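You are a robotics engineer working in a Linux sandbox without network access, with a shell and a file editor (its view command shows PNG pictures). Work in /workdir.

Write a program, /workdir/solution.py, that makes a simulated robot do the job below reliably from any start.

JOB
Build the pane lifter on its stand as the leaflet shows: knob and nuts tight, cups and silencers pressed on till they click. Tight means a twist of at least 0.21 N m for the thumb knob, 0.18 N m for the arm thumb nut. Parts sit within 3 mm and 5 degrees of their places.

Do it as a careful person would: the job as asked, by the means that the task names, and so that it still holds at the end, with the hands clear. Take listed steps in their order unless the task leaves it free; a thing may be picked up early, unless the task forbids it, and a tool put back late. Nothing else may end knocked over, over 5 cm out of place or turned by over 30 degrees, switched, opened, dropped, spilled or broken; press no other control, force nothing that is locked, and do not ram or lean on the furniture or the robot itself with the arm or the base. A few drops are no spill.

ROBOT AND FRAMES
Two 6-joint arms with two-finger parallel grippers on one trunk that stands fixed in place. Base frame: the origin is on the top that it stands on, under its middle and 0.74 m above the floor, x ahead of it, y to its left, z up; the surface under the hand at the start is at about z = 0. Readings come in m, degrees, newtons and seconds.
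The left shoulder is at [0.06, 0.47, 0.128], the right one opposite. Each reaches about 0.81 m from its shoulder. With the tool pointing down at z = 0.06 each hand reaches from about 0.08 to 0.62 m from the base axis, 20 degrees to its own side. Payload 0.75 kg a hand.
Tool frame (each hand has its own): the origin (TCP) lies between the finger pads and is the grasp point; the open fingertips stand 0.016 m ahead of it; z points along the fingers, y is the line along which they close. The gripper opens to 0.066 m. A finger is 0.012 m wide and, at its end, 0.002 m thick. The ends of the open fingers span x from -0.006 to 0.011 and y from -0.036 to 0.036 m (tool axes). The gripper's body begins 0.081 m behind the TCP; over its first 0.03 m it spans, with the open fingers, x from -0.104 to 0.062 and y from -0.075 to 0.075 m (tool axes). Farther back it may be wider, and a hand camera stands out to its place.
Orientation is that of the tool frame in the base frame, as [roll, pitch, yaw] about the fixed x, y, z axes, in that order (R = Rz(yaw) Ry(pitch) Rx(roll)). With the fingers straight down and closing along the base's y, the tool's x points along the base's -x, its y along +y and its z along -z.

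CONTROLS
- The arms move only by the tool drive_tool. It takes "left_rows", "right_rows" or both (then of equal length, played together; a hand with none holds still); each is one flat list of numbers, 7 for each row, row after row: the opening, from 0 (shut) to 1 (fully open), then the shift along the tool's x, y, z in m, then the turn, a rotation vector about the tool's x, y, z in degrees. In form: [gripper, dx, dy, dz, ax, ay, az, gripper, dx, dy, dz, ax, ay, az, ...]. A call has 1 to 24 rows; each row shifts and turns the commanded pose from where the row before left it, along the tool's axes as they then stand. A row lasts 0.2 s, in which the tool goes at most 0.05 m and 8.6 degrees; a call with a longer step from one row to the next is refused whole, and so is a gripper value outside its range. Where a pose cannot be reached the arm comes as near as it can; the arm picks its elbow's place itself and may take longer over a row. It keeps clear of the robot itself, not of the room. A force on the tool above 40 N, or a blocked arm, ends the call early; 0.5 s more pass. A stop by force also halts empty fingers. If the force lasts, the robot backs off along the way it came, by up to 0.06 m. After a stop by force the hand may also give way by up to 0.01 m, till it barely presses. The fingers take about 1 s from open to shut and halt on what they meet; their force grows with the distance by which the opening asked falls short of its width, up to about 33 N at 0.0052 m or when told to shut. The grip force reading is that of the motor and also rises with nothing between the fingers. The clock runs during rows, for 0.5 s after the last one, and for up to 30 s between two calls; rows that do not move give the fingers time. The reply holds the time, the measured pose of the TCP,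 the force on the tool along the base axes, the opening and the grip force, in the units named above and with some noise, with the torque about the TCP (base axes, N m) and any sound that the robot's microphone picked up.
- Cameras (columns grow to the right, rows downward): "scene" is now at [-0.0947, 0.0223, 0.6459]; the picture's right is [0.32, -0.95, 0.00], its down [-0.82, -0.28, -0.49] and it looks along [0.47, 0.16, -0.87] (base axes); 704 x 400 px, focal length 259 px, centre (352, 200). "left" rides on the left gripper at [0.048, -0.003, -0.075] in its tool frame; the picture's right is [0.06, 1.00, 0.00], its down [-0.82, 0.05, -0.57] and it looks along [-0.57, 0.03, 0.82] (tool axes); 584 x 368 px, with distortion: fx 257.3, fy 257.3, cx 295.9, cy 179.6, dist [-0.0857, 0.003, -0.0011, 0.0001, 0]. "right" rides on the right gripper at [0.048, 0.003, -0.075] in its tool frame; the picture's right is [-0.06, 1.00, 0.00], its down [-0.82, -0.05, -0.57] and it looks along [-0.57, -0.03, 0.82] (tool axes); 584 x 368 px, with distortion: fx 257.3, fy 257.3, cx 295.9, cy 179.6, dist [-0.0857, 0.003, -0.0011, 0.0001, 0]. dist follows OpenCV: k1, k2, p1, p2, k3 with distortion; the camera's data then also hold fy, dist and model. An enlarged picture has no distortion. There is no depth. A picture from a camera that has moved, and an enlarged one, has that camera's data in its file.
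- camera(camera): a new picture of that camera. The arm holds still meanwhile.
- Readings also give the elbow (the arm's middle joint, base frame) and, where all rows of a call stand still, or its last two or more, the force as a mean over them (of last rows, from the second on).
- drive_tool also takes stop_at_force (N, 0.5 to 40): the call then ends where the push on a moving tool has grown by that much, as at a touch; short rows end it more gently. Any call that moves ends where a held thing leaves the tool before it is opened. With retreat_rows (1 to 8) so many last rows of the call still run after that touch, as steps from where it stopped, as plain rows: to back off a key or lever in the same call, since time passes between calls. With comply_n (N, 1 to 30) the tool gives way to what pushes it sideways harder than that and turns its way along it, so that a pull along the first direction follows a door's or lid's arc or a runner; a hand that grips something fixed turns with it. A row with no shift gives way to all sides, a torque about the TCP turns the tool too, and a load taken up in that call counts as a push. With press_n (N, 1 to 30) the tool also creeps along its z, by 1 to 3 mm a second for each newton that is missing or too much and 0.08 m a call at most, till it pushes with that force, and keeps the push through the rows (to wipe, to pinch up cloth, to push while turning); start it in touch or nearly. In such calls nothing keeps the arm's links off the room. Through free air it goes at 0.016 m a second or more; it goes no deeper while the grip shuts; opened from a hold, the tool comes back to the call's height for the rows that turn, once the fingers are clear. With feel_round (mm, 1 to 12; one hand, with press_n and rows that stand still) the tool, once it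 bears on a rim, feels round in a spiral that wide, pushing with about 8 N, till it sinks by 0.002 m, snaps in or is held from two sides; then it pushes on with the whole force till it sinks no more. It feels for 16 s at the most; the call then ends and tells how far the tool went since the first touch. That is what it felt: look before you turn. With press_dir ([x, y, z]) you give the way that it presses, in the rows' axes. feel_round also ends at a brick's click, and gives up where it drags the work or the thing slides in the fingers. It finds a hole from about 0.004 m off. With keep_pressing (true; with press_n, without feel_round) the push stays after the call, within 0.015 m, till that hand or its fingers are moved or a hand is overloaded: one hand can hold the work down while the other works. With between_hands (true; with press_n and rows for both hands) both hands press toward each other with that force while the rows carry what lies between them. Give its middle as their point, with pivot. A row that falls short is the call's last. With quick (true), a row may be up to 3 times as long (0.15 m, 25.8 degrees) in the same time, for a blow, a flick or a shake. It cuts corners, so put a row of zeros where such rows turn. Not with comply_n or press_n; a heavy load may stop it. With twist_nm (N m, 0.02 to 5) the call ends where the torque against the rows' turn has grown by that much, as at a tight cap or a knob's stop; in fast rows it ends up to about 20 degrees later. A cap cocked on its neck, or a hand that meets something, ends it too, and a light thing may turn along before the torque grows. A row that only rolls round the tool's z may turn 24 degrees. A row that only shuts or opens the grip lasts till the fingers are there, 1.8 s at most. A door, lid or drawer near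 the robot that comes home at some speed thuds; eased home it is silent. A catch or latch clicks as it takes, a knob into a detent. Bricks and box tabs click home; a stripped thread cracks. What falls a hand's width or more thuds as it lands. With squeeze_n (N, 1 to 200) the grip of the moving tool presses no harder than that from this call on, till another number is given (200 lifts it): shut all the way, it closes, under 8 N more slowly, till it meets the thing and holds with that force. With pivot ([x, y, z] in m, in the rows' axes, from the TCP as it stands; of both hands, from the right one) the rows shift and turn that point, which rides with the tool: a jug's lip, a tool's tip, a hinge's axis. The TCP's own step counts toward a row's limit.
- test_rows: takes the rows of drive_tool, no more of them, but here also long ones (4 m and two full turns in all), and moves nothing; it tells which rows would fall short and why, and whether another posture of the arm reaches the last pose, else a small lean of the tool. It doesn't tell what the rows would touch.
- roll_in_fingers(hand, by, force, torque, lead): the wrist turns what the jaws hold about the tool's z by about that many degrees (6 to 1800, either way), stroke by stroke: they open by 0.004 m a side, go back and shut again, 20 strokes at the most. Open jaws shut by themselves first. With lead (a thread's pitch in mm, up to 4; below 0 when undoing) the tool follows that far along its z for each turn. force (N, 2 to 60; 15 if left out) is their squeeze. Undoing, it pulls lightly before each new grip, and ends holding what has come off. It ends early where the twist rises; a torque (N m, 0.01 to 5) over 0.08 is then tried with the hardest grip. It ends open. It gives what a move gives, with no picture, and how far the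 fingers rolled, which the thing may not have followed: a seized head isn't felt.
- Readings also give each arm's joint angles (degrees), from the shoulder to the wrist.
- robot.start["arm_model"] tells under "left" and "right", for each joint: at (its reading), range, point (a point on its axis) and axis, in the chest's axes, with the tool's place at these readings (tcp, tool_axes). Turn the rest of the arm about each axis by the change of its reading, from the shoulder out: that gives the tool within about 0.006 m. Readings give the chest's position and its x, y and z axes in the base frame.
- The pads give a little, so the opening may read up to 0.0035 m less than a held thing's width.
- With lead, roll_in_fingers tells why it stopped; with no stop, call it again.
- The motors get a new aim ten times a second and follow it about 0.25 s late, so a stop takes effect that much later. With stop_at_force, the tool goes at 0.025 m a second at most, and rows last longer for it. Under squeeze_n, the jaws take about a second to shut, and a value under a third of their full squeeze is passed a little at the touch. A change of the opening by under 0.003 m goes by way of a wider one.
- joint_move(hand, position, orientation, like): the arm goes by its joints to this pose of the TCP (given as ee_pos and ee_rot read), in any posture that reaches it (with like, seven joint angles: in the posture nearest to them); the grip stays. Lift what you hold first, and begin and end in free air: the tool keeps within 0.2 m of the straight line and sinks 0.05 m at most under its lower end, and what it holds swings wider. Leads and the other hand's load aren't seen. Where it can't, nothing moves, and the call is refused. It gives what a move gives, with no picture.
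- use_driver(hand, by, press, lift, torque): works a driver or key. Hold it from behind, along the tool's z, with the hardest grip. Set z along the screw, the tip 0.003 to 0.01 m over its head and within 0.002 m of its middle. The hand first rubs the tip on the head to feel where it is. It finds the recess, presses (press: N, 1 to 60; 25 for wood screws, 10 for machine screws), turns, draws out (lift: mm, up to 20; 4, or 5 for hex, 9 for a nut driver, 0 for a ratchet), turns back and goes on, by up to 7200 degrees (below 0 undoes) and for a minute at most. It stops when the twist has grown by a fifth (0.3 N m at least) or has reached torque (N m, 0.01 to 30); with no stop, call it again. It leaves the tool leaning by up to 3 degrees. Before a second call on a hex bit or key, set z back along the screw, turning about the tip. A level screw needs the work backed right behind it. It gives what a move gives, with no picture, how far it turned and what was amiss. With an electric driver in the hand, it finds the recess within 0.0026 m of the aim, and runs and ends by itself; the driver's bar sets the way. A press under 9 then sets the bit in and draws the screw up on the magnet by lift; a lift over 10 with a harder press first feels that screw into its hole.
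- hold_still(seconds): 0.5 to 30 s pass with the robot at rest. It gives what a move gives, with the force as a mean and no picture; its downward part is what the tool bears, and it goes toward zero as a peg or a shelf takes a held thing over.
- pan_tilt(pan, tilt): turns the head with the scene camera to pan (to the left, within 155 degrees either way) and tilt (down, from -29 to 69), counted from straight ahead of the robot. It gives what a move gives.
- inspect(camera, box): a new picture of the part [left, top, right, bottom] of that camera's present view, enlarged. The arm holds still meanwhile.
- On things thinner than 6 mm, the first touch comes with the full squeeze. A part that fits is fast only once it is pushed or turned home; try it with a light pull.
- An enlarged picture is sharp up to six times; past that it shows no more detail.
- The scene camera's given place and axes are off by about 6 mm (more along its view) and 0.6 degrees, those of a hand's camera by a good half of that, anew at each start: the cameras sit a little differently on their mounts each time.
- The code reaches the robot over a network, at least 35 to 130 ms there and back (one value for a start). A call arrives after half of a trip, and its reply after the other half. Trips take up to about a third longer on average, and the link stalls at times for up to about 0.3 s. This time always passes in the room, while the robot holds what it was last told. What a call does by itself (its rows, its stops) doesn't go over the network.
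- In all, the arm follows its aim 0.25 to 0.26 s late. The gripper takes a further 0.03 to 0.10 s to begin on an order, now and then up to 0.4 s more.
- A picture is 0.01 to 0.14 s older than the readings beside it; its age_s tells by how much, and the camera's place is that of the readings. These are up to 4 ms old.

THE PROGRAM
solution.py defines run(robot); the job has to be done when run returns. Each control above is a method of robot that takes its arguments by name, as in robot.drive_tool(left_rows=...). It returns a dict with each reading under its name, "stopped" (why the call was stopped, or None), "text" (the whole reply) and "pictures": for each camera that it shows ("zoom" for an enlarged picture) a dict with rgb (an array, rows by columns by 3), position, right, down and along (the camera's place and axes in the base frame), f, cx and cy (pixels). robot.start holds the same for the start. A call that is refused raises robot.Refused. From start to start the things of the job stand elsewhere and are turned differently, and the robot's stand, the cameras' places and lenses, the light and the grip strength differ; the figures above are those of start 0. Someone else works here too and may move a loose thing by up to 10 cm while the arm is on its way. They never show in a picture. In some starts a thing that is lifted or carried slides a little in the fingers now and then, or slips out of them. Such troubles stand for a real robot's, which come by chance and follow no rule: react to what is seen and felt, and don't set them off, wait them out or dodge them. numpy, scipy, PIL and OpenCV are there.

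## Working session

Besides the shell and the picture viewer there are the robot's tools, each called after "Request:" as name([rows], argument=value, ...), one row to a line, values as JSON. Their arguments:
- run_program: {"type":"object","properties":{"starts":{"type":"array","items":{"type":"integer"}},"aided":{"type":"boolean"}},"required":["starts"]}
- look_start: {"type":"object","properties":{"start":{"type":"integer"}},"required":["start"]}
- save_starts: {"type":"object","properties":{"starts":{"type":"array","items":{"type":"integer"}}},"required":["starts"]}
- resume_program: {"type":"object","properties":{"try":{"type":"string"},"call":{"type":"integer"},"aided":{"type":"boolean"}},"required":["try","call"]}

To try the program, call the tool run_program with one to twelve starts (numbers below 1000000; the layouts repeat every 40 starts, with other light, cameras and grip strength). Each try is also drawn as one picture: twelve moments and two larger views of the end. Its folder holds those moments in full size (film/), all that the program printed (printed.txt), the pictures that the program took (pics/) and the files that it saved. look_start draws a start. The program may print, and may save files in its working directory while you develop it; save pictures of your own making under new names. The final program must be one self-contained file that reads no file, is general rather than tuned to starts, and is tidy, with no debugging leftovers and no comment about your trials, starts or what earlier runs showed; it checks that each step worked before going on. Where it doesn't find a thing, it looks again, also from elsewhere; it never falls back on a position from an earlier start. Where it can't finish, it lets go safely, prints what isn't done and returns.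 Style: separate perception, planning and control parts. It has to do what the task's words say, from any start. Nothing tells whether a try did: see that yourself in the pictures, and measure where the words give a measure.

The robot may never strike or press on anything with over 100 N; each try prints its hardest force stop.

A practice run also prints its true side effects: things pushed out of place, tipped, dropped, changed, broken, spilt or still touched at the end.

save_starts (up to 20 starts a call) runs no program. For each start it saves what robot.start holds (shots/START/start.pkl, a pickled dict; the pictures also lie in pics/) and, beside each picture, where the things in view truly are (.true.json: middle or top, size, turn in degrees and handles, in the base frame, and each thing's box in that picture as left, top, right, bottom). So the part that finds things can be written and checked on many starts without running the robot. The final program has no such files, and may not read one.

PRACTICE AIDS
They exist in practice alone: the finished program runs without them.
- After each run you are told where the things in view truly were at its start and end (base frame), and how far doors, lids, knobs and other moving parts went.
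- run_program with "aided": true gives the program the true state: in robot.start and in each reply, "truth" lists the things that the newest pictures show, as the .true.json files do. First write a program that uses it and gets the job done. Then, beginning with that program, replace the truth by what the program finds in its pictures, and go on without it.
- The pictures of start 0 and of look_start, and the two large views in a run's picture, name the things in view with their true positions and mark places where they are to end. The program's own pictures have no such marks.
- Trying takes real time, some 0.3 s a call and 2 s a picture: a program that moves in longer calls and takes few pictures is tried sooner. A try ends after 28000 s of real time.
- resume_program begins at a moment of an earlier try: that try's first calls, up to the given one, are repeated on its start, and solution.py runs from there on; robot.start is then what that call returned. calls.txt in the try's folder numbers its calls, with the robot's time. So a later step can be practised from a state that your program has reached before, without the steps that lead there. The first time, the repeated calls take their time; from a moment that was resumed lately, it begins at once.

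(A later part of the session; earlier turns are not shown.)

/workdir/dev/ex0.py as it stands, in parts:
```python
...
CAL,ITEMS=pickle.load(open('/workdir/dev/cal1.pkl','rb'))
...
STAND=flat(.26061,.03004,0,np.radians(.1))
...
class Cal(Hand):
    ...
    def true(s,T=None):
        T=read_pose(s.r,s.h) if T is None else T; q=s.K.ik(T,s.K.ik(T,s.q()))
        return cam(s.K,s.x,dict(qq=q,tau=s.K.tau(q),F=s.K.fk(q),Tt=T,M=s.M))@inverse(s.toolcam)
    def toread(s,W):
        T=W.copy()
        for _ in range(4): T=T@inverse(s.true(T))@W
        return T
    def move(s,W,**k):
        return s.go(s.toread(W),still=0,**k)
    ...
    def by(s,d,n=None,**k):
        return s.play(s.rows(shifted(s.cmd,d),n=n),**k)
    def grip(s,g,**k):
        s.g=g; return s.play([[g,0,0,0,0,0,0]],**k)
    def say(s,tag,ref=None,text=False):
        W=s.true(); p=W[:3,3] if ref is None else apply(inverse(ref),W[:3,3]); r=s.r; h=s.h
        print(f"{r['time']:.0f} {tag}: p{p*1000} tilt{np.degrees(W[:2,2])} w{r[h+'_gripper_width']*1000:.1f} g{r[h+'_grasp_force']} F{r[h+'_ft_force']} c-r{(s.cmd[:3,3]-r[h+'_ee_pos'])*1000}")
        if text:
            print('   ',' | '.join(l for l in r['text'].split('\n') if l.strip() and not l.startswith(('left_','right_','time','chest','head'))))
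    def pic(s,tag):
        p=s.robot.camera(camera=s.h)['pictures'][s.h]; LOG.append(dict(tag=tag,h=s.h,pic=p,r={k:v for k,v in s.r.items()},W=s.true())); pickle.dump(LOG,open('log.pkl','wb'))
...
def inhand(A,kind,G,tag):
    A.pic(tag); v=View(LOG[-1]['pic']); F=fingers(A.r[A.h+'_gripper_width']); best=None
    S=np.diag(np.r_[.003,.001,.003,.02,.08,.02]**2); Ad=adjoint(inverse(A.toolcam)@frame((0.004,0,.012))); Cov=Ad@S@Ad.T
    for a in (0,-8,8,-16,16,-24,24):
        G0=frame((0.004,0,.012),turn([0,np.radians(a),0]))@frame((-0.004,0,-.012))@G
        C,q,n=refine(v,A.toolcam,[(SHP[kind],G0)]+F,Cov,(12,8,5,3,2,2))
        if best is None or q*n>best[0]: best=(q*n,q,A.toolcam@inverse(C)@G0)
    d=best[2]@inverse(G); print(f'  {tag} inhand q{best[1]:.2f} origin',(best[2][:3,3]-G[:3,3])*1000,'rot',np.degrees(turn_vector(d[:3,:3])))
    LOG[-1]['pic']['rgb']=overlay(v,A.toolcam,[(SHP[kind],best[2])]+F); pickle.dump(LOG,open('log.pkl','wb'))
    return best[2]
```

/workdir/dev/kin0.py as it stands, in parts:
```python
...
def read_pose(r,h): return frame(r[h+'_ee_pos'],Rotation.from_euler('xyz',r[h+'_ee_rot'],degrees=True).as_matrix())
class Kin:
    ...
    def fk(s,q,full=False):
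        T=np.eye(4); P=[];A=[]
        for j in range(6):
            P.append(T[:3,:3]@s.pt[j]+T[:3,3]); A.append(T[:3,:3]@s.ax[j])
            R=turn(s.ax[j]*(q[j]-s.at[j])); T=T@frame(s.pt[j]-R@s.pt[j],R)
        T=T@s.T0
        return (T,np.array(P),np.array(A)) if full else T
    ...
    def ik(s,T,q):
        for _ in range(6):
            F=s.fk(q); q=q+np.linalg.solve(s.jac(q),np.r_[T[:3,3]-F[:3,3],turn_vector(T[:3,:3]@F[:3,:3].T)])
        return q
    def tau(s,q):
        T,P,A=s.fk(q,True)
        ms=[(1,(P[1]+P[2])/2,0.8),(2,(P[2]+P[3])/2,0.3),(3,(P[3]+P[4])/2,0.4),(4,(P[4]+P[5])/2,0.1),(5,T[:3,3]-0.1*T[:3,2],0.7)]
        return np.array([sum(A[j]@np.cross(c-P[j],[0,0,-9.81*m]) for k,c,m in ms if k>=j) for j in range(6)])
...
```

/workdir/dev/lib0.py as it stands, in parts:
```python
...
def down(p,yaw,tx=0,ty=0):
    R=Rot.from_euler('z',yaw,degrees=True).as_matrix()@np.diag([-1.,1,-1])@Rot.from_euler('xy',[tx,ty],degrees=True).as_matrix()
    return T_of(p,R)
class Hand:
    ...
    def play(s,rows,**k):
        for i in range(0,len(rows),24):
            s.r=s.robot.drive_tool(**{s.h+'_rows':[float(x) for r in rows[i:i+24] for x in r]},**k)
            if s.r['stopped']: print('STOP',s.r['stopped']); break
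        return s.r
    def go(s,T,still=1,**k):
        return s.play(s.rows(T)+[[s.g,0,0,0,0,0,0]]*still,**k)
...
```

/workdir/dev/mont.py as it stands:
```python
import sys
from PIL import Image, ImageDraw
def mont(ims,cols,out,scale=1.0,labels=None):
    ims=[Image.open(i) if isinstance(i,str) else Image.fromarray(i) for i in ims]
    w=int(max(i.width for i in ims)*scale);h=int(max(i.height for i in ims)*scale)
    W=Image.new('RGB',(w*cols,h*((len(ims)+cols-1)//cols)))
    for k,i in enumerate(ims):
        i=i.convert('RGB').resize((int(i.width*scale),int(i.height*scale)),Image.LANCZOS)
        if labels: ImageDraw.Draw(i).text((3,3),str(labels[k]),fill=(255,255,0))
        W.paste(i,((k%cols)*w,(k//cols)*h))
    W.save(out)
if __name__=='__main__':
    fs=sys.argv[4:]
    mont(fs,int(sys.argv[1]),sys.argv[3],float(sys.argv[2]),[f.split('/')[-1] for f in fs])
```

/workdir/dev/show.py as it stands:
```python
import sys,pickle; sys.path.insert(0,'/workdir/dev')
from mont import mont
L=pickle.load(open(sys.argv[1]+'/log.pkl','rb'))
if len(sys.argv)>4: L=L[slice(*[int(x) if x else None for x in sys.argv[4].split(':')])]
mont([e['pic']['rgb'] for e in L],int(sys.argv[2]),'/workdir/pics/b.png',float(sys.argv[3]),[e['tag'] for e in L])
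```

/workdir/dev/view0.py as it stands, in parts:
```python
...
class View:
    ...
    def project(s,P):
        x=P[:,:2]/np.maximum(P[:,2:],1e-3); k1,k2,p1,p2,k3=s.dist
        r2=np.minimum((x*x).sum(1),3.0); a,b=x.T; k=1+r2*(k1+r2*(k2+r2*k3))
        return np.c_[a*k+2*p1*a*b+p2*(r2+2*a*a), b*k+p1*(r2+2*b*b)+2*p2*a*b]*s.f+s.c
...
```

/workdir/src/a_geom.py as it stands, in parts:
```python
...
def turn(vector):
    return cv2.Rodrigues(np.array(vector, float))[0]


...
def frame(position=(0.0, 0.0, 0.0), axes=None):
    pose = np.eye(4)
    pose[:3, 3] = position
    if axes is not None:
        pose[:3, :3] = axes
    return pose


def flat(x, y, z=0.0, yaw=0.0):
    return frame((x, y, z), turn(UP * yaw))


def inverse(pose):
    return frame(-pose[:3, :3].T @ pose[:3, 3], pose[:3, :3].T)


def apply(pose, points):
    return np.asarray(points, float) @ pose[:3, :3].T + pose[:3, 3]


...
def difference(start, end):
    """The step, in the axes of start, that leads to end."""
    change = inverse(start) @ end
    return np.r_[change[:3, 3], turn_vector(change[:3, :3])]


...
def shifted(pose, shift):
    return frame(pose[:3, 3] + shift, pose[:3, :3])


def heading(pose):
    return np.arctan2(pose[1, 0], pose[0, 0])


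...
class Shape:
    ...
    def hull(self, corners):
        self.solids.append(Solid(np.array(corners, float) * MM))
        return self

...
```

```bash
cd /workdir; cat >> dev/ex0.py <<'EOF'
SAG=np.radians([0,-.16,-.15,0,-.3,0]); B0=np.radians([.1,.2,.2,.08,.2,.17]); B1=np.radians([0,.09,.085,0,.05,0])
def jm(s,T):
    s.r=s.robot.joint_move(hand=s.h,position=[float(x) for x in T[:3,3]],orientation=[float(x) for x in Rotation.from_matrix(T[:3,:3]).as_euler('xyz',degrees=True)]); s.cmd=T.copy()
    if s.r['stopped']: print('JM STOP',s.r['stopped'])
def qnow(s): return s.K.ik(read_pose(s.r,s.h),s.q())
def reach(s,W,n=6,tol=.0005,tolz=.001,use='jm',verbose=False):
    T=s.toread(W); errs=[]
    if not hasattr(s,'edge'): s.edge=np.zeros((2,6))
    for i in range(n):
        q=qnow(s); qd=s.K.ik(T,s.K.ik(T,q)); d=qd-q; tau=s.K.tau(qd); band=B0+B1*np.abs(tau)
        lo=SAG*tau-band+s.edge[0]; hi=SAG*tau+band+s.edge[1]; want=np.abs(d)>np.radians(.04)
        keep=np.clip(s.K.ik(s.cmd,q)-q,lo+.4*band,hi-.4*band)
        aim=qd+np.where(want,np.where(d>0,hi,lo),keep)
        if use=='jm': jm(s,s.K.fk(aim))
        else: s.go(s.K.fk(aim),still=0)
        r=qd-qnow(s); g=0.6 if np.abs(d).max()<np.radians(3) else 0.2
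        s.edge[1]+=g*np.clip(r,-.005,.005)*(want&(d>0)); s.edge[0]+=g*np.clip(r,-.005,.005)*(want&(d<0))
        e=read_pose(s.r,s.h)[:3,3]-T[:3,3]; errs.append(e*1000)
        if np.hypot(*e[:2])<tol and abs(e[2])<tolz: break
    if verbose: print('  reach',' '.join('%.1f/%.1f'%(np.hypot(*e[:2]),e[2]) for e in errs))
    return errs
Cal.jm=jm; Cal.reach=reach
def grasp(A,xy,yaw,z,open_=1.0,squeeze=None,dx=0.004,use='jm'):
    W=down([xy[0],xy[1],z],yaw)@frame((-dx,0,0))
    A.g=open_; A.move(shifted(W,[0,0,.08])); A.reach(shifted(W,[0,0,.03]),1); A.reach(shifted(W,[0,0,.008]),1,use=use); A.reach(W,verbose=True,use=use,tol=.0007)
    A.grip(0,**({'squeeze_n':squeeze} if squeeze else {})); A.say('shut',flat(*xy)); return A.true()
def place(A,P,G,tag,hover,press=8,feel=4,err=(0,0),use='jm'):
    W=P@inverse(G); V=shifted(W,[err[0],err[1],0]); ref=flat(*W[:3,3])
    A.move(shifted(V,[0,0,hover+.04])); A.reach(shifted(V,[0,0,hover+.012]),1); A.reach(shifted(V,[0,0,hover+.003]),verbose=True,use=use); A.say('hover',ref); A.pic(tag+' hover')
    A.play([[0,0,0,0,0,0,0]]*3,press_n=press,feel_round=feel); A.cmd=read_pose(A.r,A.h); A.say('felt',ref,True); A.pic(tag+' felt')
    return ref
def fetch(A,i,yaw,z,open_=.8,rel=True):
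    k,x=ITEMS[i]; P=flat(x[0],x[1],0,x[2] if rel else np.radians(yaw))
    T=grasp(A,x[:2],np.degrees(x[2])*rel+yaw,z,open_); G=inverse(T)@P
    A.by([0,0,.06],n=4); A.by([0,0,.1],n=3); return inhand(A,k,G,k+' lift')
def leave(A,g,ref,tag):
    A.grip(g); A.say('open',ref); A.by([0,0,.07],n=4); A.pic(tag+' up')
def sync(A): A.jm(shifted(read_pose(A.r,A.h),[0,0,.03]))
EOF
sed -i "s/if l.strip() and not l.startswith(('left_','right_','time','chest','head'))/if l.strip() and not l.startswith(('left_','right_','time','chest','head','stopped')) and 'joints allow' not in l/" dev/ex0.py
cat > solution.py <<'EOF'
import sys; sys.path.insert(0,'/workdir/dev')
from ex0 import *
def run(robot):
    L,R=Cal(robot,'left'),Cal(robot,'right'); sync(L); sync(R)
    L.by([0,0,.05]); L.go(down([.35,.4,.2],0))
    G=fetch(L,1,-90+90,.020)
    ref=place(L,STAND@flat(0,0,.062,-np.pi/2),G,'ej',.031,err=(.001,.001))
    leave(L,.7,ref,'ej'); L.go(down([.25,.35,.22],0))
    R.go(down([.22,-.15,.15],60))
    G=fetch(R,8,60,.015+.008,rel=False)
    ref=place(R,STAND@flat(0,0,.084,np.radians(60)),G,'kn',.009,press=5,err=(.001,0))
    for i in range(3):
        R.r=robot.roll_in_fingers(hand='right',by=720,force=15,torque=0.25,lead=1.25); R.say('roll',ref,True); R.pic('roll')
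        if 'twist' in R.r['text']: break
EOF
```

```text
(no output)
```

Request:
resume_program(try="runs/012_start1", call=35)

```text
start 1: the program ran to its end; ended at 151 s after 52 calls; force stops 0; side effects: none; picture: runs/015_start1/film.png
truly, at the start (base frame, m): main beam middle [0.052, 0.273, 0.018], turned -113.0 degrees; vacuum ejector middle [0.431, 0.462, 0.011], turned 52.0 degrees; cross arm middle [0.225, 0.225, 0.025], turned 98.0 degrees; buffer sleeve middle [0.279, -0.322, 0.012], turned 124.0 degrees; buffer sleeve middle [0.118, -0.034, 0.012], turned 125.0 degrees; cross arm middle [0.353, 0.363, 0.025], turned -94.0 degrees; buffer sleeve middle [0.204, -0.439, 0.012], turned 6.0 degrees; buffer sleeve middle [0.382, -0.407, 0.012], turned -171.0 degrees; thumb knob middle [0.202, -0.09, 0.01], turned 177.0 degrees; arm thumb nut middle [0.515, -0.304, 0.008], turned -133.0 degrees; exhaust silencer middle [0.318, -0.071, 0.016], turned 79.0 degrees; bellows suction cup middle [0.144, 0.045, 0.016], turned 131.0 degrees; bellows suction cup middle [0.382, 0.04, 0.016], turned 131.0 degrees; arm thumb nut middle [0.1, -0.107, 0.008], turned -178.0 degrees; exhaust silencer middle [0.214, -0.204, 0.016], turned 110.0 degrees; bellows suction cup middle [0.413, -0.099, 0.016], turned -44.0 degrees
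truly, at the end (base frame, m): main beam middle [0.26, 0.03, 0.068], turned -91.0 degrees; vacuum ejector middle [0.259, 0.029, 0.073], turned -90.0 degrees; cross arm middle [0.225, 0.225, 0.025], turned 98.0 degrees; buffer sleeve middle [0.279, -0.322, 0.012], turned 124.0 degrees; buffer sleeve middle [0.118, -0.034, 0.012], turned 125.0 degrees; cross arm middle [0.353, 0.363, 0.025], turned -94.0 degrees; buffer sleeve middle [0.204, -0.439, 0.012], turned 6.0 degrees; buffer sleeve middle [0.382, -0.407, 0.012], turned -171.0 degrees; thumb knob middle [0.455, 0.069, 0.015], turned 139.0 degrees; arm thumb nut middle [0.515, -0.304, 0.008], turned -133.0 degrees; exhaust silencer middle [0.318, -0.071, 0.016], turned 79.0 degrees; bellows suction cup middle [0.144, 0.045, 0.016], turned 131.0 degrees; bellows suction cup middle [0.382, 0.04, 0.016], turned 131.0 degrees; arm thumb nut middle [0.1, -0.107, 0.008], turned -178.0 degrees; exhaust silencer middle [0.214, -0.204, 0.016], turned 110.0 degrees; bellows suction cup middle [0.413, -0.099, 0.016], turned -44.0 degrees
  reach 0.5/0.4
63 shut: p[ 2.73  3.55 19.75] tilt[-0.05 -0.03] w31.7 g27.2 F[5.2, 0.7, 8.3] c-r[ 0.56 -1.12  1.18]
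  ej lift inhand q0.86 origin [-0.97  0.16  0.47] rot [ 0.04 -0.12  0.1 ]
  reach 0.8/-0.8 0.4/-0.2
74 hover: p[ 0.62  0.79 33.79] tilt[0.08 0.17] w31.7 g26.9 F[-5.5, 14.2, -5.2] c-r[ 3.27 -2.74  9.09]
STOP stopped in row 3 (left hand): it sank and bears again, or is held from two sides; the commanded pose is now the measured one
85 felt: p[-1.84  1.54 -1.  ] tilt[0.45 0.43] w31.7 g26.9 F[-2.7, 5.7, -2.2] c-r[0. 0. 0.]
    the left tool went since the first touch: [-0.0034, 0.0024, -0.0341]
86 open: p[-1.73  1.14 -1.  ] tilt[0.45 0.43] w45.9 g0.1 F[2.7, -6.5, 1.4] c-r[-0.1  0.4  0. ]
  reach 0.5/1.3 0.6/1.1 0.8/0.6 0.7/0.9
102 shut: p[10.53 -0.44 23.83] tilt[-0.14 -0.27] w30.5 g27.2 F[-2.0, -12.6, 7.0] c-r[-7.8   9.19  3.46]
  kn lift inhand q0.17 origin [ 4.94  0.12 -2.11] rot [-0.08 24.02  0.01]
  reach 0.6/-1.9 0.5/-1.6 0.6/1.8 1.2/-2.3 1.0/-1.3 0.9/2.1
113 hover: p[ 1.03  0.91 14.18] tilt[12.44 19.61] w30.2 g27.6 F[2.0, 6.0, -3.4] c-r[ 0.25  4.28 23.03]
STOP stopped in row 3 (right hand): it sank and bears again, or is held from two sides; the commanded pose is now the measured one
125 felt: p[15.86 18.71 -4.2 ] tilt[13.96 21.78] w29.5 g27.1 F[-3.4, -7.0, -1.9] c-r[0. 0. 0.]
    the right tool went since the first touch: [0.0051, 0.0031, -0.0075]
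146 roll: p[35.03  6.05 -7.02] tilt[14.18 21.63] w0.2 g0.1 F[-2.5, -6.3, 0.2] c-r[-17.5   9.7   2.1]
    fingers rolled: 140.0 | strokes: 2
149 roll: p[35.14  6.15 -7.12] tilt[14.18 21.63] w0.2 g0.0 F[-3.3, -5.4, 0.7] c-r[-17.6   9.6   2.2]
    fingers rolled: 0.0 | strokes: 0
151 roll: p[35.24  6.15 -7.21] tilt[14.18 21.63] w0.2 g0.1 F[-2.4, -4.5, 0.7] c-r[-17.7   9.6   2.3]
    fingers rolled: 0.0 | strokes: 0
```

```bash
cd /workdir; python3 dev/show.py runs/015_start1 3 1 0:9; cut -c1-200 runs/015_start1/calls.txt | tail -34 | head -20
```

```text
54 85.3 s camera
55 86.4 s drive_tool
56 87.9 s drive_tool
57 88.1 s camera
58 91.4 s drive_tool
59 93.8 s drive_tool
60 95.0 s drive_tool
61 96.1 s joint_move
62 97.1 s joint_move
63 98.1 s joint_move
64 99.0 s joint_move
65 99.8 s joint_move
66 100.8 s joint_move
67 102.0 s drive_tool
68 103.5 s drive_tool
69 104.7 s drive_tool
70 104.9 s camera
71 106.8 s drive_tool
72 107.8 s joint_move
73 108.8 s joint_move
```

View /workdir/pics/b.png

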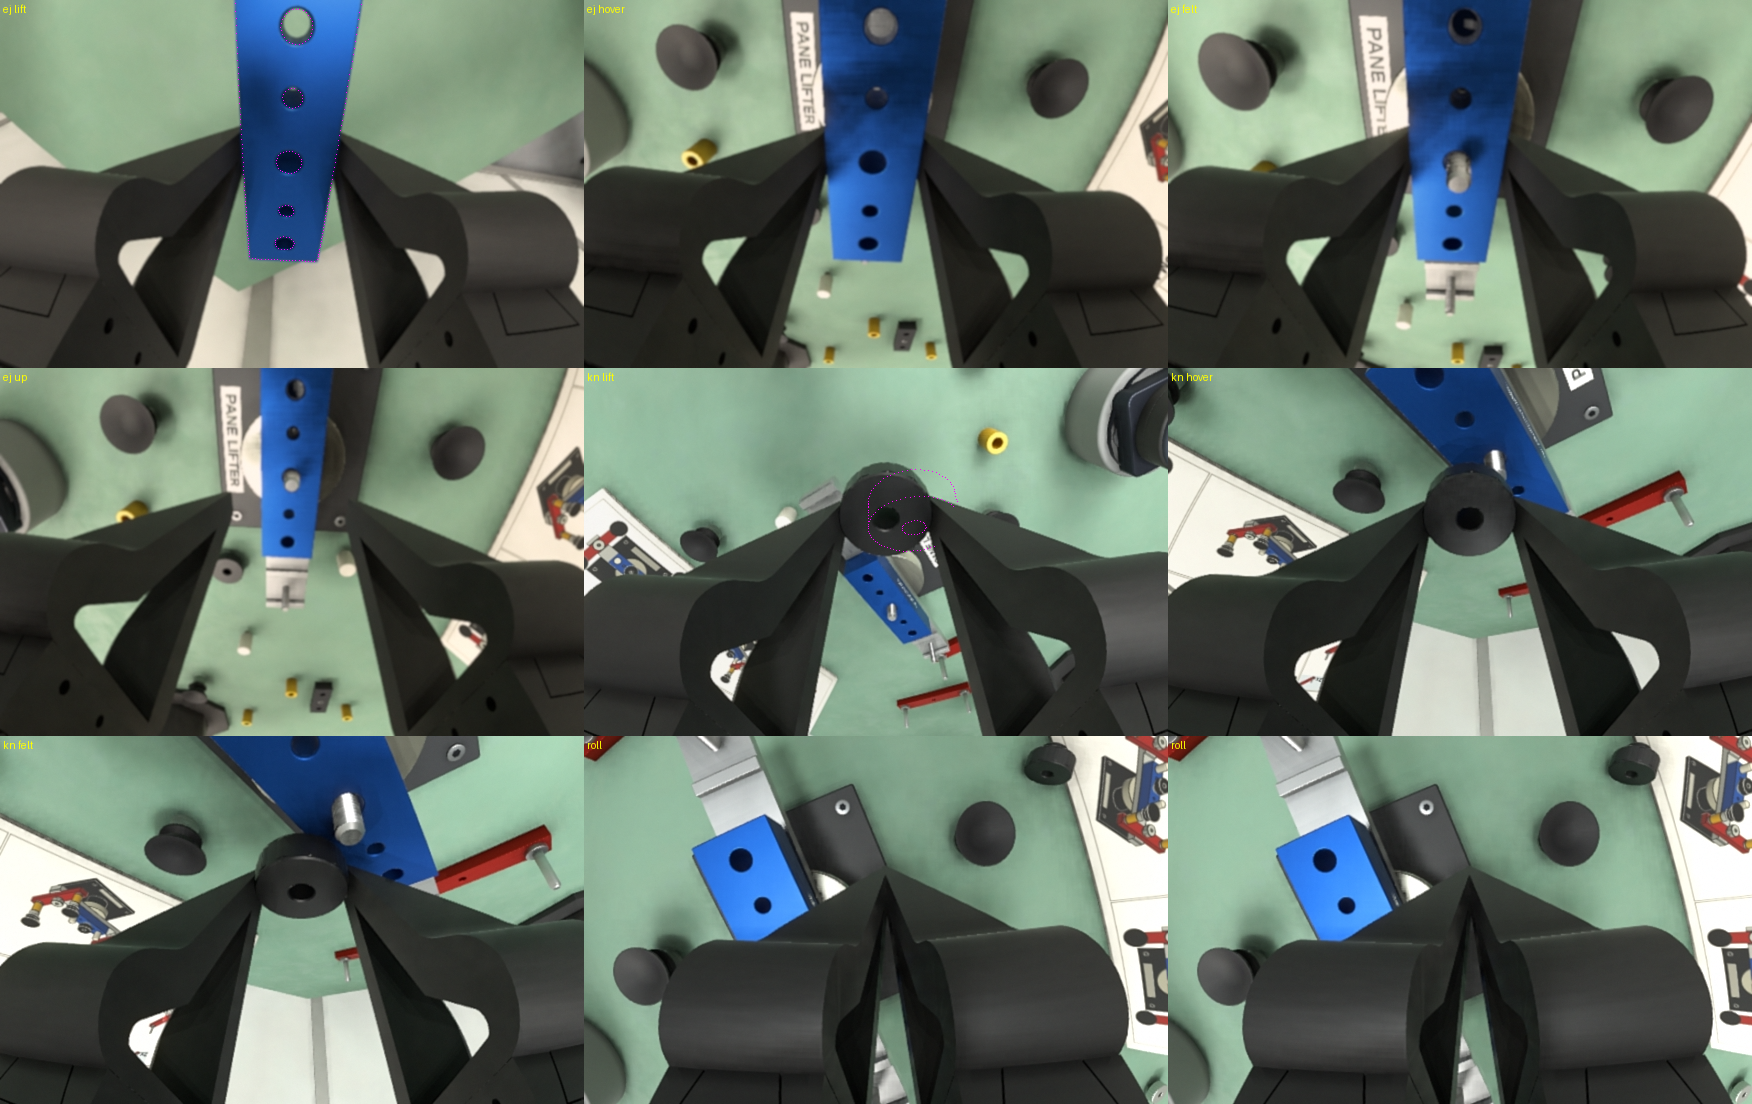

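```bash
cd /workdir; cat > dev/t17.py <<'EOF'
from ex0 import *
from mont import mont
st,log,fr=pickle.load(open('runs/008_start1/log.pkl','rb'))
ims=[]
for e in log[10:]:
    print(e['name'],{k:e['pic'][k] for k in('f','cx','cy','position')}, None if e['zoom'] is None else e['zoom']['f'])
    for k in('pic','zoom'):
        if e[k] is not None: ims.append((255*(e[k]['rgb']/255.)**0.6).astype(np.uint8))
mont(ims,2,'pics/b.png',1.3)
EOF
python3 dev/t17.py
```

```text
side {'f': 257.3, 'cx': 295.9, 'cy': 179.6, 'position': array([0.25, 0.26, 0.26])} 751.0
side {'f': 257.3, 'cx': 295.9, 'cy': 179.6, 'position': array([0.25, 0.26, 0.26])} 751.0
```

View /workdir/pics/b.png

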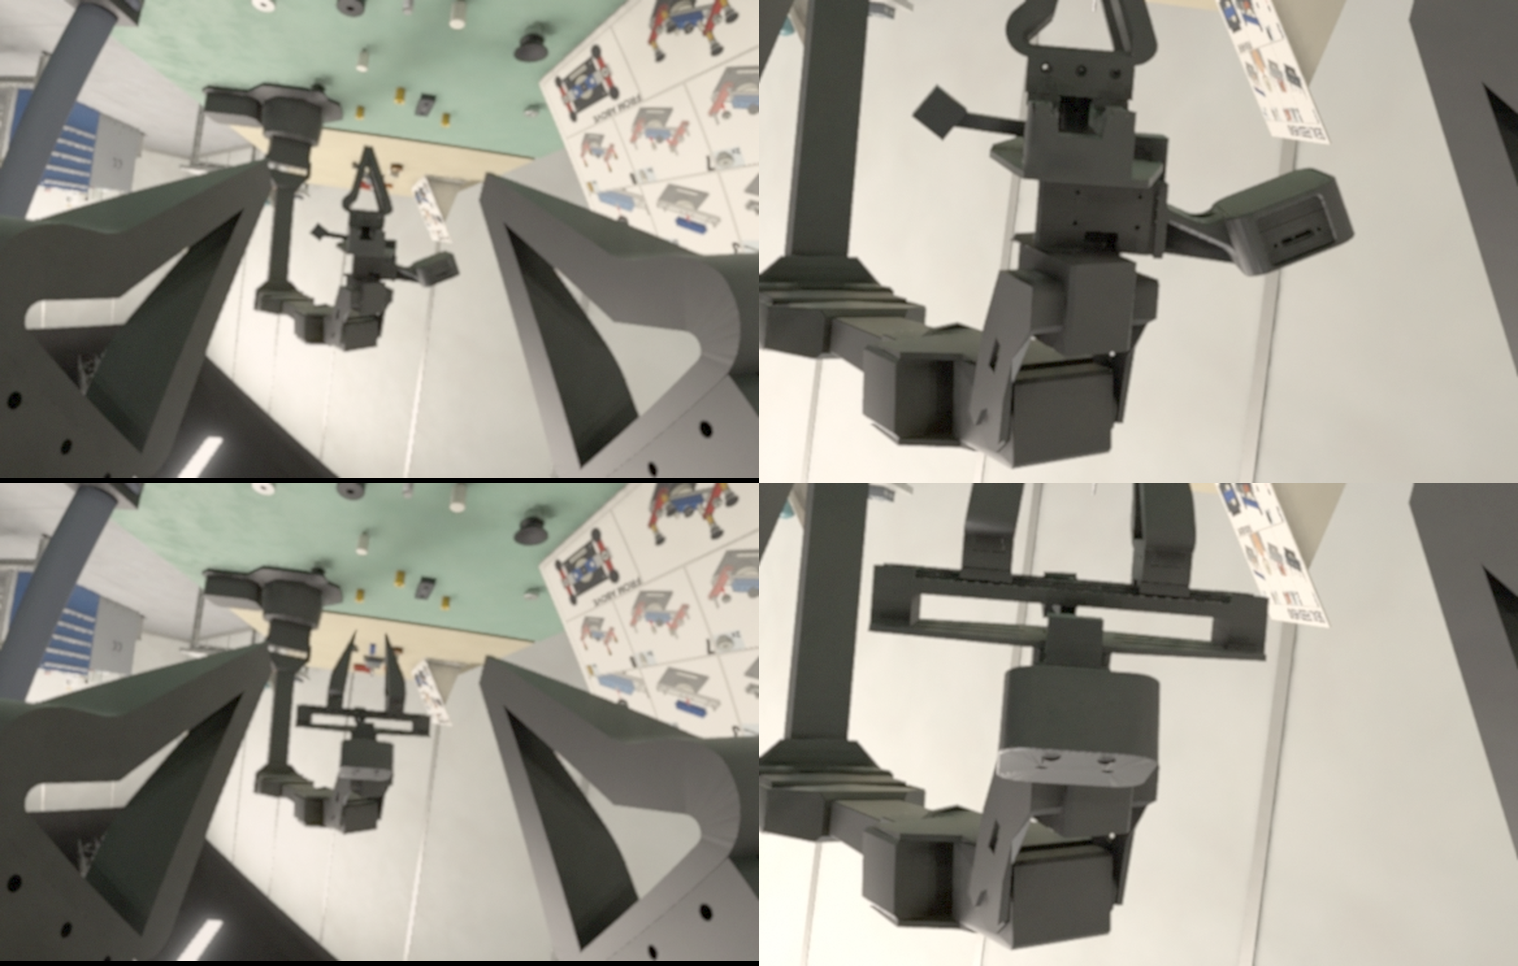

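```bash
cd /workdir; cat > dev/t17.py <<'EOF'
from ex0 import *
from mont import mont
st,log,fr=pickle.load(open('runs/008_start1/log.pkl','rb'))
class Rb: pass
rb=Rb(); rb.start=st
A={h:Cal(rb,h) for h in('left','right')}
def sect(z,x0,x1,y0,y1): return [(x,y,z) for x in(x0,x1) for y in(y0,y1)]
PIECES=[sect(15,-.4,9.3,0,2)+sect(-25,-15.5,17.4,4.2,19.3)+sect(-45,-23,20,6.3,25),
        sect(-42,-22,18,6,25)+sect(-54,-27,28,7,27)+sect(-64,-27,28,8,27),
        sect(-64,-21,21,8,28)+sect(-81,-21,21,8,28)]
BODY=[sect(-81,-22,22,-75,75)+sect(-106,-28,28,-75,75), sect(-66,38,62,-10,10)+sect(-92,38,62,-10,10), sect(-102,-104,-50,-28,28)+sect(-150,-104,-50,-28,28),sect(-106,-32,24,-25,25)+sect(-200,-32,24,-25,25)]
def draw(im,v,M,pts,k,col):
    u=(v.project(apply(M,np.array(pts)*MM))+.5)*k
    P=np.array(pts)*MM; hull=ConvexHull(P); 
    E=set()
    for i,(s,nb) in enumerate(zip(hull.simplices,hull.neighbors)):
        for j in range(3):
            if hull.equations[i,:3]@hull.equations[nb[j],:3]<0.97: E.add(tuple(sorted(np.delete(s,j))))
    for a,b in E:
        L=P[a]+np.linspace(0,1,12)[:,None]*(P[b]-P[a]); C=apply(M,L); C=C[C[:,2]>.004]
        if len(C)>1: cv2.polylines(im,[((v.project(C)+.5)*k).astype(np.int32)],False,col,1)
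ims=[]
for e,key,who,k,crop in [(log[10],'pic','right',4,(200,90,420,230)),(log[11],'pic','right',4,(180,90,400,230)),(log[0],'pic','right',1.5,None),(log[8],'pic','right',1.5,None)]:
    h=e['h']; v=View(e[key]); 
    for a in A.values(): a.r=e['r']
    M=inverse(A[h].true()@A[h].toolcam)@A[who].true(); w=e['r'][who+'_gripper_width']*500
    im=cv2.resize((255*(v.rgb/255.)**0.6).astype(np.uint8),None,fx=k,fy=k,interpolation=cv2.INTER_CUBIC)
    for p in PIECES:
        for sg in(-1,1): draw(im,v,M,[(x,sg*(y+w),z) for x,y,z in p],k,(255,0,255))
    if crop:
        for p in BODY: draw(im,v,M,p,k,(255,255,0))
        im=im[crop[1]*k:crop[3]*k,crop[0]*k:crop[2]*k]
    ims.append(im)
mont(ims,2,'pics/b.png',1)
EOF
python3 dev/t17.py
```

```text
(no output)
```

View /workdir/pics/b.png

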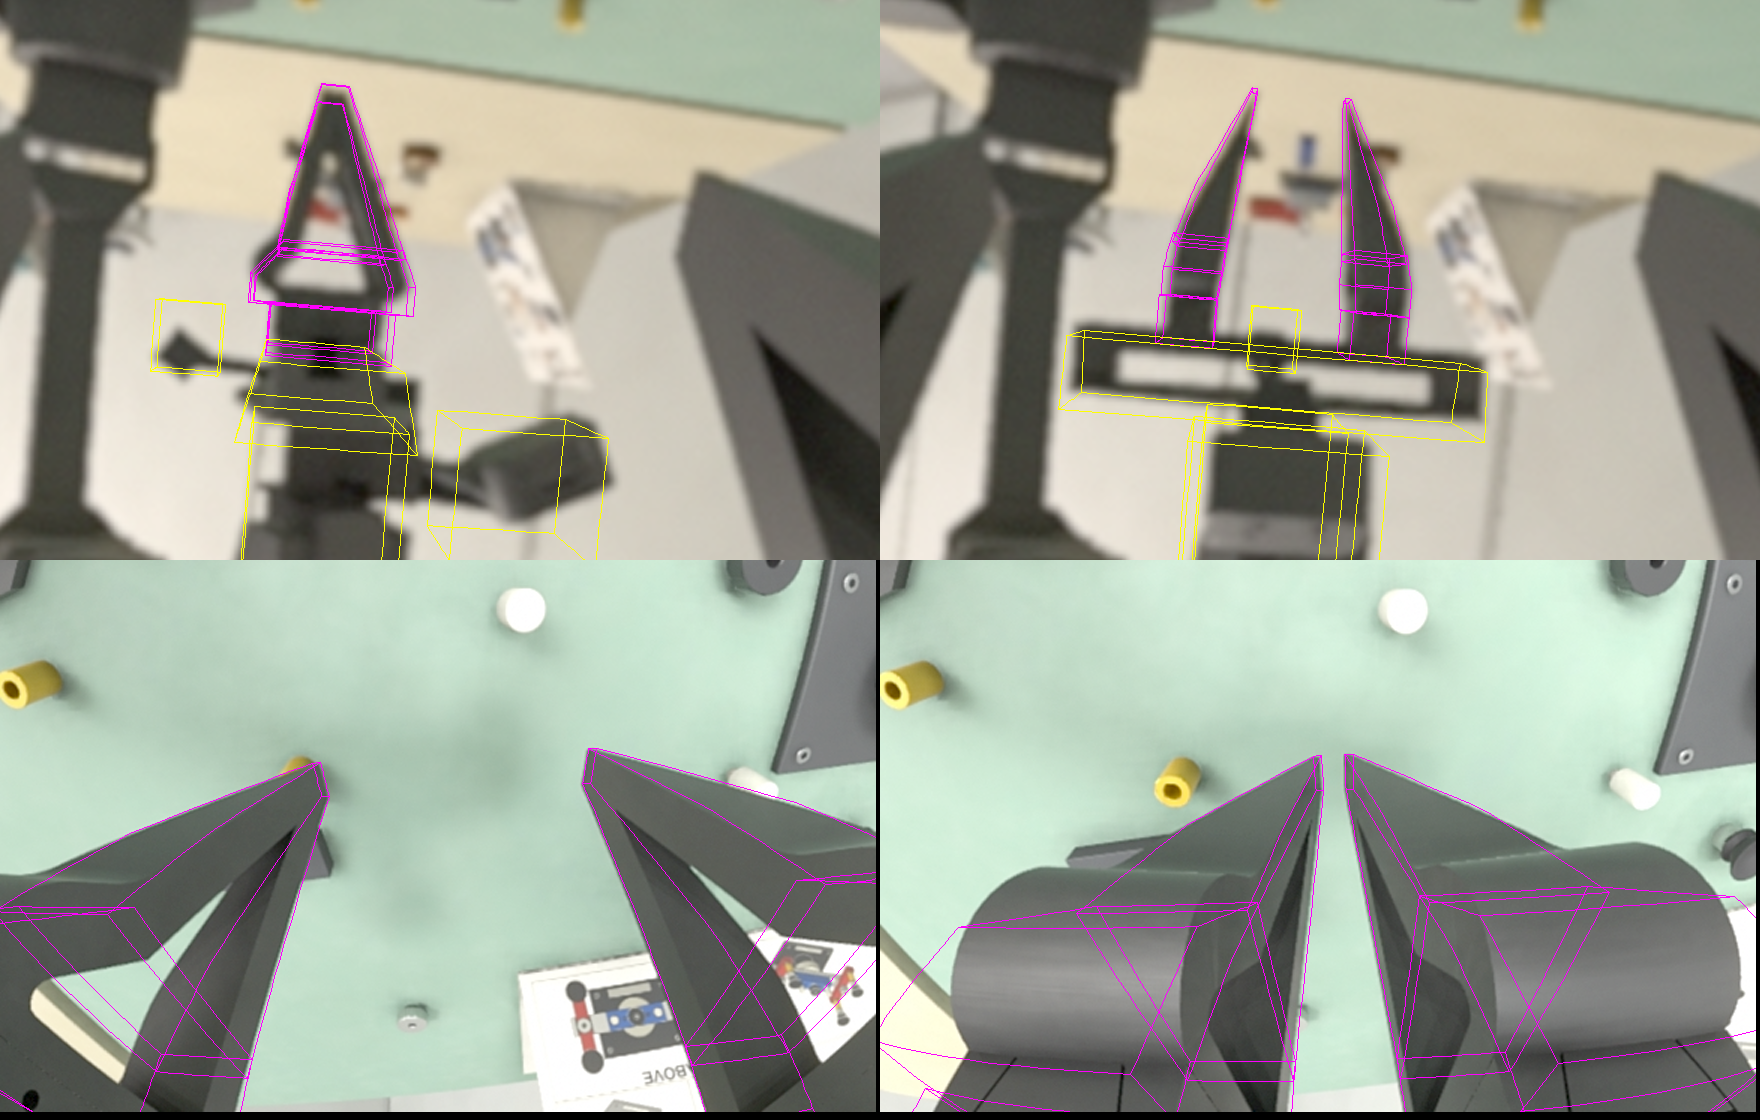

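```bash
cd /workdir; python3 - <<'EOF'
s=open('dev/ex0.py').read()
s=s.replace("G=inverse(T)@P\n    A.by","G=inverse(T)@P; G[1,3]=0\n    A.by")
s=s.replace("for a in (0,-8,8,-16,16,-24,24):","for a in (0,-6,6):")
open('dev/ex0.py','w').write(s)
EOF
cat > solution.py <<'EOF'
import sys; sys.path.insert(0,'/workdir/dev')
from ex0 import *
def run(robot):
    L,R=Cal(robot,'left'),Cal(robot,'right'); sync(R)
    R.go(down([.2,-.15,.15],0))
    G=fetch(R,8,0,.015+.008,rel=False)
    ref=place(R,STAND@flat(0,0,.084,np.radians(60)),G,'kn',.009,press=5,err=(.001,0))
    for i in range(4):
        R.r=robot.roll_in_fingers(hand='right',by=720,force=15,torque=0.25,lead=1.25); R.say('roll',ref,True); R.pic('roll')
        if 'twist' in R.r['text']: break
EOF
```

```text
(no output)
```

Request:
resume_program(try="runs/015_start1", call=59)

```text
start 1: the program ran to its end; ended at 176 s after 26 calls; force stops 0; side effects: none; picture: runs/016_start1/film.png
truly, at the start (base frame, m): main beam middle [0.052, 0.273, 0.018], turned -113.0 degrees; vacuum ejector middle [0.431, 0.462, 0.011], turned 52.0 degrees; cross arm middle [0.225, 0.225, 0.025], turned 98.0 degrees; buffer sleeve middle [0.279, -0.322, 0.012], turned 124.0 degrees; buffer sleeve middle [0.118, -0.034, 0.012], turned 125.0 degrees; cross arm middle [0.353, 0.363, 0.025], turned -94.0 degrees; buffer sleeve middle [0.204, -0.439, 0.012], turned 6.0 degrees; buffer sleeve middle [0.382, -0.407, 0.012], turned -171.0 degrees; thumb knob middle [0.202, -0.09, 0.01], turned 177.0 degrees; arm thumb nut middle [0.515, -0.304, 0.008], turned -133.0 degrees; exhaust silencer middle [0.318, -0.071, 0.016], turned 79.0 degrees; bellows suction cup middle [0.144, 0.045, 0.016], turned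 131.0 degrees; bellows suction cup middle [0.382, 0.04, 0.016], turned 131.0 degrees; arm thumb nut middle [0.1, -0.107, 0.008], turned -178.0 degrees; exhaust silencer middle [0.214, -0.204, 0.016], turned 110.0 degrees; bellows suction cup middle [0.413, -0.099, 0.016], turned -44.0 degrees
truly, at the end (base frame, m): main beam middle [0.26, 0.029, 0.068], turned -90.0 degrees; vacuum ejector middle [0.261, 0.03, 0.073], turned -90.0 degrees; cross arm middle [0.225, 0.225, 0.025], turned 98.0 degrees; buffer sleeve middle [0.279, -0.322, 0.012], turned 124.0 degrees; buffer sleeve middle [0.118, -0.034, 0.012], turned 125.0 degrees; cross arm middle [0.353, 0.363, 0.025], turned -94.0 degrees; buffer sleeve middle [0.204, -0.439, 0.012], turned 6.0 degrees; buffer sleeve middle [0.382, -0.407, 0.012], turned -171.0 degrees; thumb knob middle [0.26, 0.03, 0.101], turned 90.0 degrees; arm thumb nut middle [0.515, -0.304, 0.008], turned -133.0 degrees; exhaust silencer middle [0.318, -0.071, 0.016], turned 79.0 degrees; bellows suction cup middle [0.144, 0.045, 0.016], turned 131.0 degrees; bellows suction cup middle [0.382, 0.04, 0.016], turned 131.0 degrees; arm thumb nut middle [0.1, -0.107, 0.008], turned -178.0 degrees; exhaust silencer middle [0.214, -0.204, 0.016], turned 110.0 degrees; bellows suction cup middle [0.413, -0.099, 0.016], turned -44.0 degrees
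  reach 0.4/-0.2
102 shut: p[ 3.79 -0.32 22.46] tilt[0.01 0.06] w29.7 g26.4 F[0.3, 1.5, 6.5] c-r[0.71 1.36 2.01]
  kn lift inhand q0.79 origin [-0.95 -0.45  0.93] rot [-0.06 -1.23  0.01]
  reach 0.1/1.8 0.8/0.7 0.3/-0.9
111 hover: p[ 1.22  0.26 11.11] tilt[-0.66 -0.84] w29.7 g27.3 F[-6.1, -14.5, -0.2] c-r[-0.05  1.44  4.5 ]
STOP stopped in row 3 (right hand): it sank and bears again, or is held from two sides; the commanded pose is now the measured one
124 felt: p[-0.76 -0.17  6.34] tilt[-0.8  -0.28] w29.8 g27.1 F[-6.1, -17.6, -7.6] c-r[0. 0. 0.]
    the right tool went since the first touch: [-0.0019, -0.0006, -0.0046]
166 roll: p[ 1.6  -5.24 47.41] tilt[-1.85 -0.76] w65.9 g0.0 F[-2.8, -6.9, -6.0] c-r[ -0.6   1.8 -41. ]
    fingers rolled: 151.0 | strokes: 3
171 roll: p[ 1.94 -4.87 52.77] tilt[-1.79 -0.26] w0.0 g0.1 F[0.4, 2.9, 1.0] c-r[ -0.9   1.4 -46.3]
    fingers rolled: 0.0 | strokes: 0
174 roll: p[ 2.04 -4.87 52.87] tilt[-1.79 -0.26] w0.0 g0.1 F[0.6, 2.3, -0.2] c-r[ -1.    1.4 -46.4]
    fingers rolled: 0.0 | strokes: 0
176 roll: p[ 2.15 -4.87 52.97] tilt[-1.79 -0.26] w0.0 g0.0 F[0.0, 2.2, 0.3] c-r[ -1.1   1.4 -46.5]
    fingers rolled: 0.0 | strokes: 0
```

```bash
cd /workdir; python3 dev/show.py runs/016_start1 3 1 0:6
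```

```text
(no output)
```

View /workdir/pics/b.png

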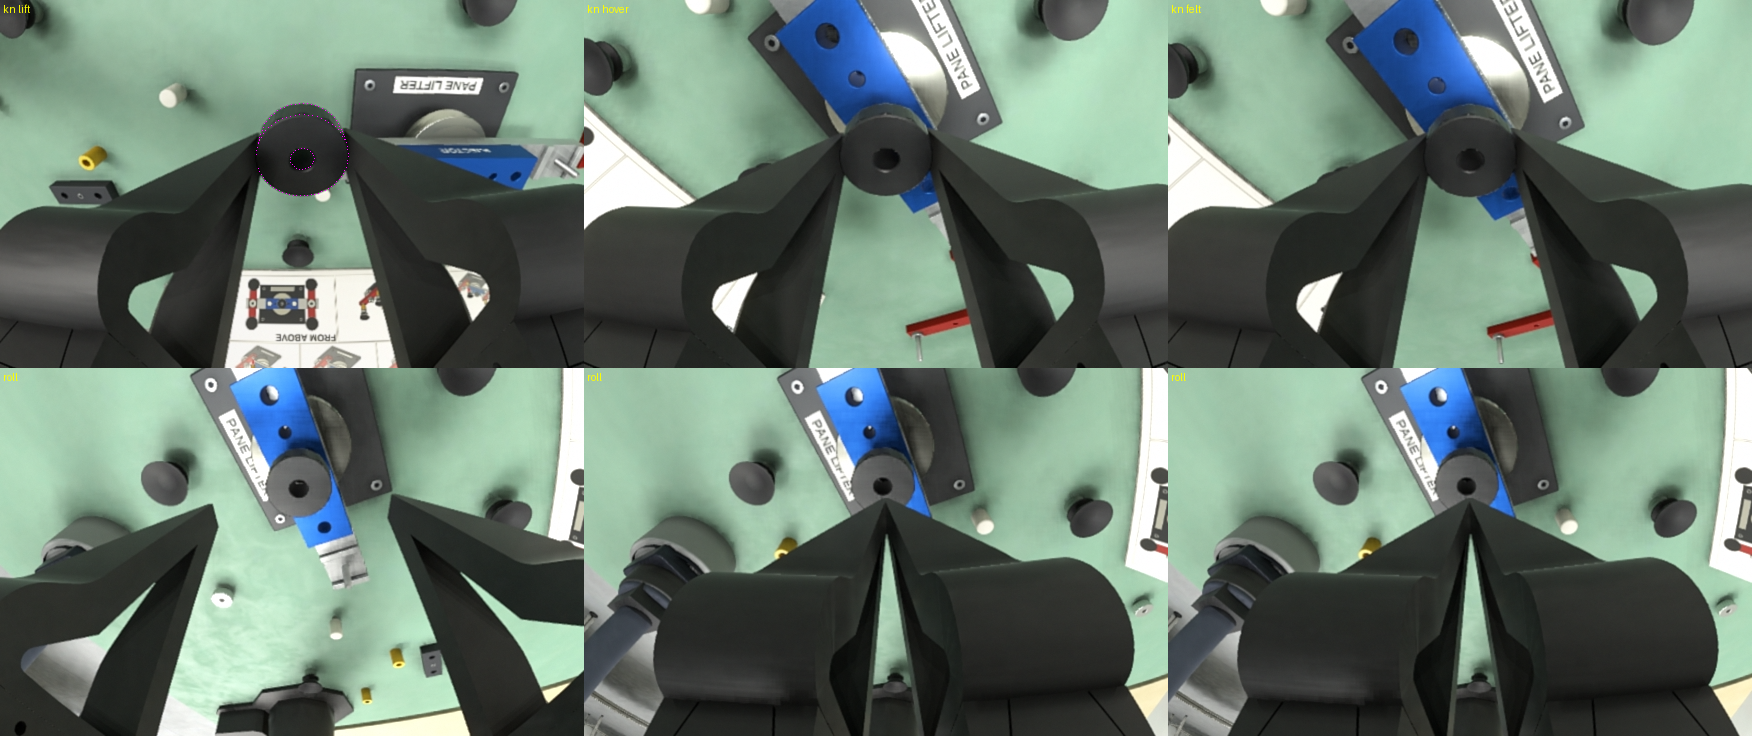

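```bash
cd /workdir; python3 -c "
import pickle
L=pickle.load(open('runs/016_start1/log.pkl','rb'))
for e in L[3:5]: print(e['r']['text']); print([k for k in e['r'] if not k.startswith(('left','right'))])
"
```

```text
time: 166.4
left_ee_pos: [0.2545, 0.3519, 0.2144]
left_ee_rot: [-178.3, -0.3, 179.3]
left_ft_force: [0.3, 0.3, 0.2]
left_ft_torque: [0.0, 0.01, 0.03]
left_gripper_width: 0.0455
left_grasp_force: 0.1
left_joint angles: [29.9, -25.3, 0.0, 117.3, 1.6, 87.4, 29.1]
left_elbow: [-0.003, 0.5069, 0.4233]
right_ee_pos: [0.2669, 0.0292, 0.1535]
right_ee_rot: [177.5, 3.1, 72.6]
right_ft_force: [-2.8, -6.9, -6.0]
right_ft_torque: [0.33, -0.07, 0.04]
right_gripper_width: 0.0659
right_grasp_force: 0.0
right_joint angles: [68.5, 45.5, 0.0, 33.5, -2.7, 103.8, 175.2]
right_elbow: [0.1516, -0.2339, 0.2966]
chest position: [-0.0001, 0.0001, 0.128]
chest axes: [[1.0, 0.0, 0.0], [0.0, 1.0, 0.0], [0.0, 0.0, 1.0]]
head pan, tilt: [7.5, 67.0]
stopped: the force on the tool changed by as much as was asked; the commanded pose is now the measured one
fingers rolled: 151.0
strokes: 3
['stopped', 'text', 'time', 'chest position', 'chest axes', 'head pan, tilt', 'fingers rolled', 'strokes', 'pictures']
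time: 171.2
left_ee_pos: [0.2545, 0.3519, 0.2144]
left_ee_rot: [-178.3, -0.3, 179.3]
left_ft_force: [0.5, -0.3, -0.2]
left_mean force: [0.01, 0.06, 0.0]
left_ft_torque: [0.0, -0.01, -0.01]
left_gripper_width: 0.0455
left_grasp_force: 0.1
left_joint angles: [29.9, -25.3, 0.0, 117.3, 1.6, 87.4, 29.1]
left_elbow: [-0.003, 0.5069, 0.4233]
right_ee_pos: [0.2672, 0.0296, 0.1588]
right_ee_rot: [177.6, 2.6, 72.3]
right_ft_force: [0.4, 2.9, 1.0]
right_mean force: [0.77, 2.62, 0.16]
right_ft_torque: [-0.01, -0.12, -0.04]
right_gripper_width: 0.0
right_grasp_force: 0.1
right_joint angles: [68.4, 45.5, 0.0, 32.4, -2.6, 104.4, 175.4]
right_elbow: [0.1516, -0.2339, 0.2966]
chest position: [-0.0001, 0.0001, 0.128]
chest axes: [[1.0, 0.0, 0.0], [0.0, 1.0, 0.0], [0.0, 0.0, 1.0]]
head pan, tilt: [7.5, 67.0]
fingers rolled: 0.0
strokes: 0
stopped: the jaws are shut, and hold nothing
['stopped', 'text', 'time', 'chest position', 'chest axes', 'head pan, tilt', 'fingers rolled', 'strokes', 'pictures']
```

```bash
cd /workdir; cat >> dev/ex0.py <<'EOF'
def roll(A,deg,step=24,**k):
    n=int(np.ceil(abs(deg)/step)); A.play([[A.g,0,0,0,0,0,deg/n]]*n,**k)
    A.cmd=read_pose(A.r,A.h) if A.r['stopped'] else A.cmd@frame((0,0,0),turn([0,0,np.radians(deg)]))
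def rs(A,tag,ref):
    W=A.true(); r=A.r; h=A.h
    print(f"{r['time']:.0f} {tag}: p{apply(inverse(ref),W[:3,3])*1000} roll{r[h+'_joint angles'][6]} err{np.degrees(difference(read_pose(r,h),A.cmd)[5]):.1f} w{r[h+'_gripper_width']*1000:.1f} g{r[h+'_grasp_force']} Tz{r[h+'_ft_torque'][2]}",*[r[k] for k in r if 'sound' in k or 'heard' in k])
Hand.play.__defaults__
EOF
sed -i 's/def fetch(A,i,yaw,z,open_=.8,rel=True):/def fetch(A,i,yaw,z,open_=.8,rel=True,dx=.004):/; s/rel+yaw,z,open_)/rel+yaw,z,open_,dx=dx)/' dev/ex0.py
sed -i "s/print('STOP',s.r\['stopped'\])/print('STOP',s.r['stopped'].replace('; the commanded pose is now the measured one',' [sync]')[8:])/" dev/lib0.py
cat > solution.py <<'EOF'
import sys; sys.path.insert(0,'/workdir/dev')
from ex0 import *
def run(robot):
    L,R=Cal(robot,'left'),Cal(robot,'right'); sync(R)
    R.go(down([.2,-.15,.15],0))
    G=fetch(R,8,0,.015+.007,rel=False,dx=.001)
    ref=place(R,STAND@flat(0,0,.084,np.radians(60)),G,'kn',.009,press=5,err=(0,0))
    ref=STAND@flat(0,0,.084+.022)
    for i in range(10):
        roll(R,150-R.r['right_joint angles'][6],twist_nm=.1); rs(R,'turn',ref)
        if R.r['stopped']: break
        z=R.true()[2,3]
        R.grip(.04/.066); roll(R,-300)
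        W=R.true(); W=down([*STAND[:2,3],z],np.degrees(heading(W))+180)@frame((-.001,0,0)); R.reach(W,2,tol=.001)
        R.grip(0,squeeze_n=8); rs(R,'grip',ref)
        if i%3==0: R.pic('grip')
    R.pic('end')
EOF
```

```text
(no output)
```

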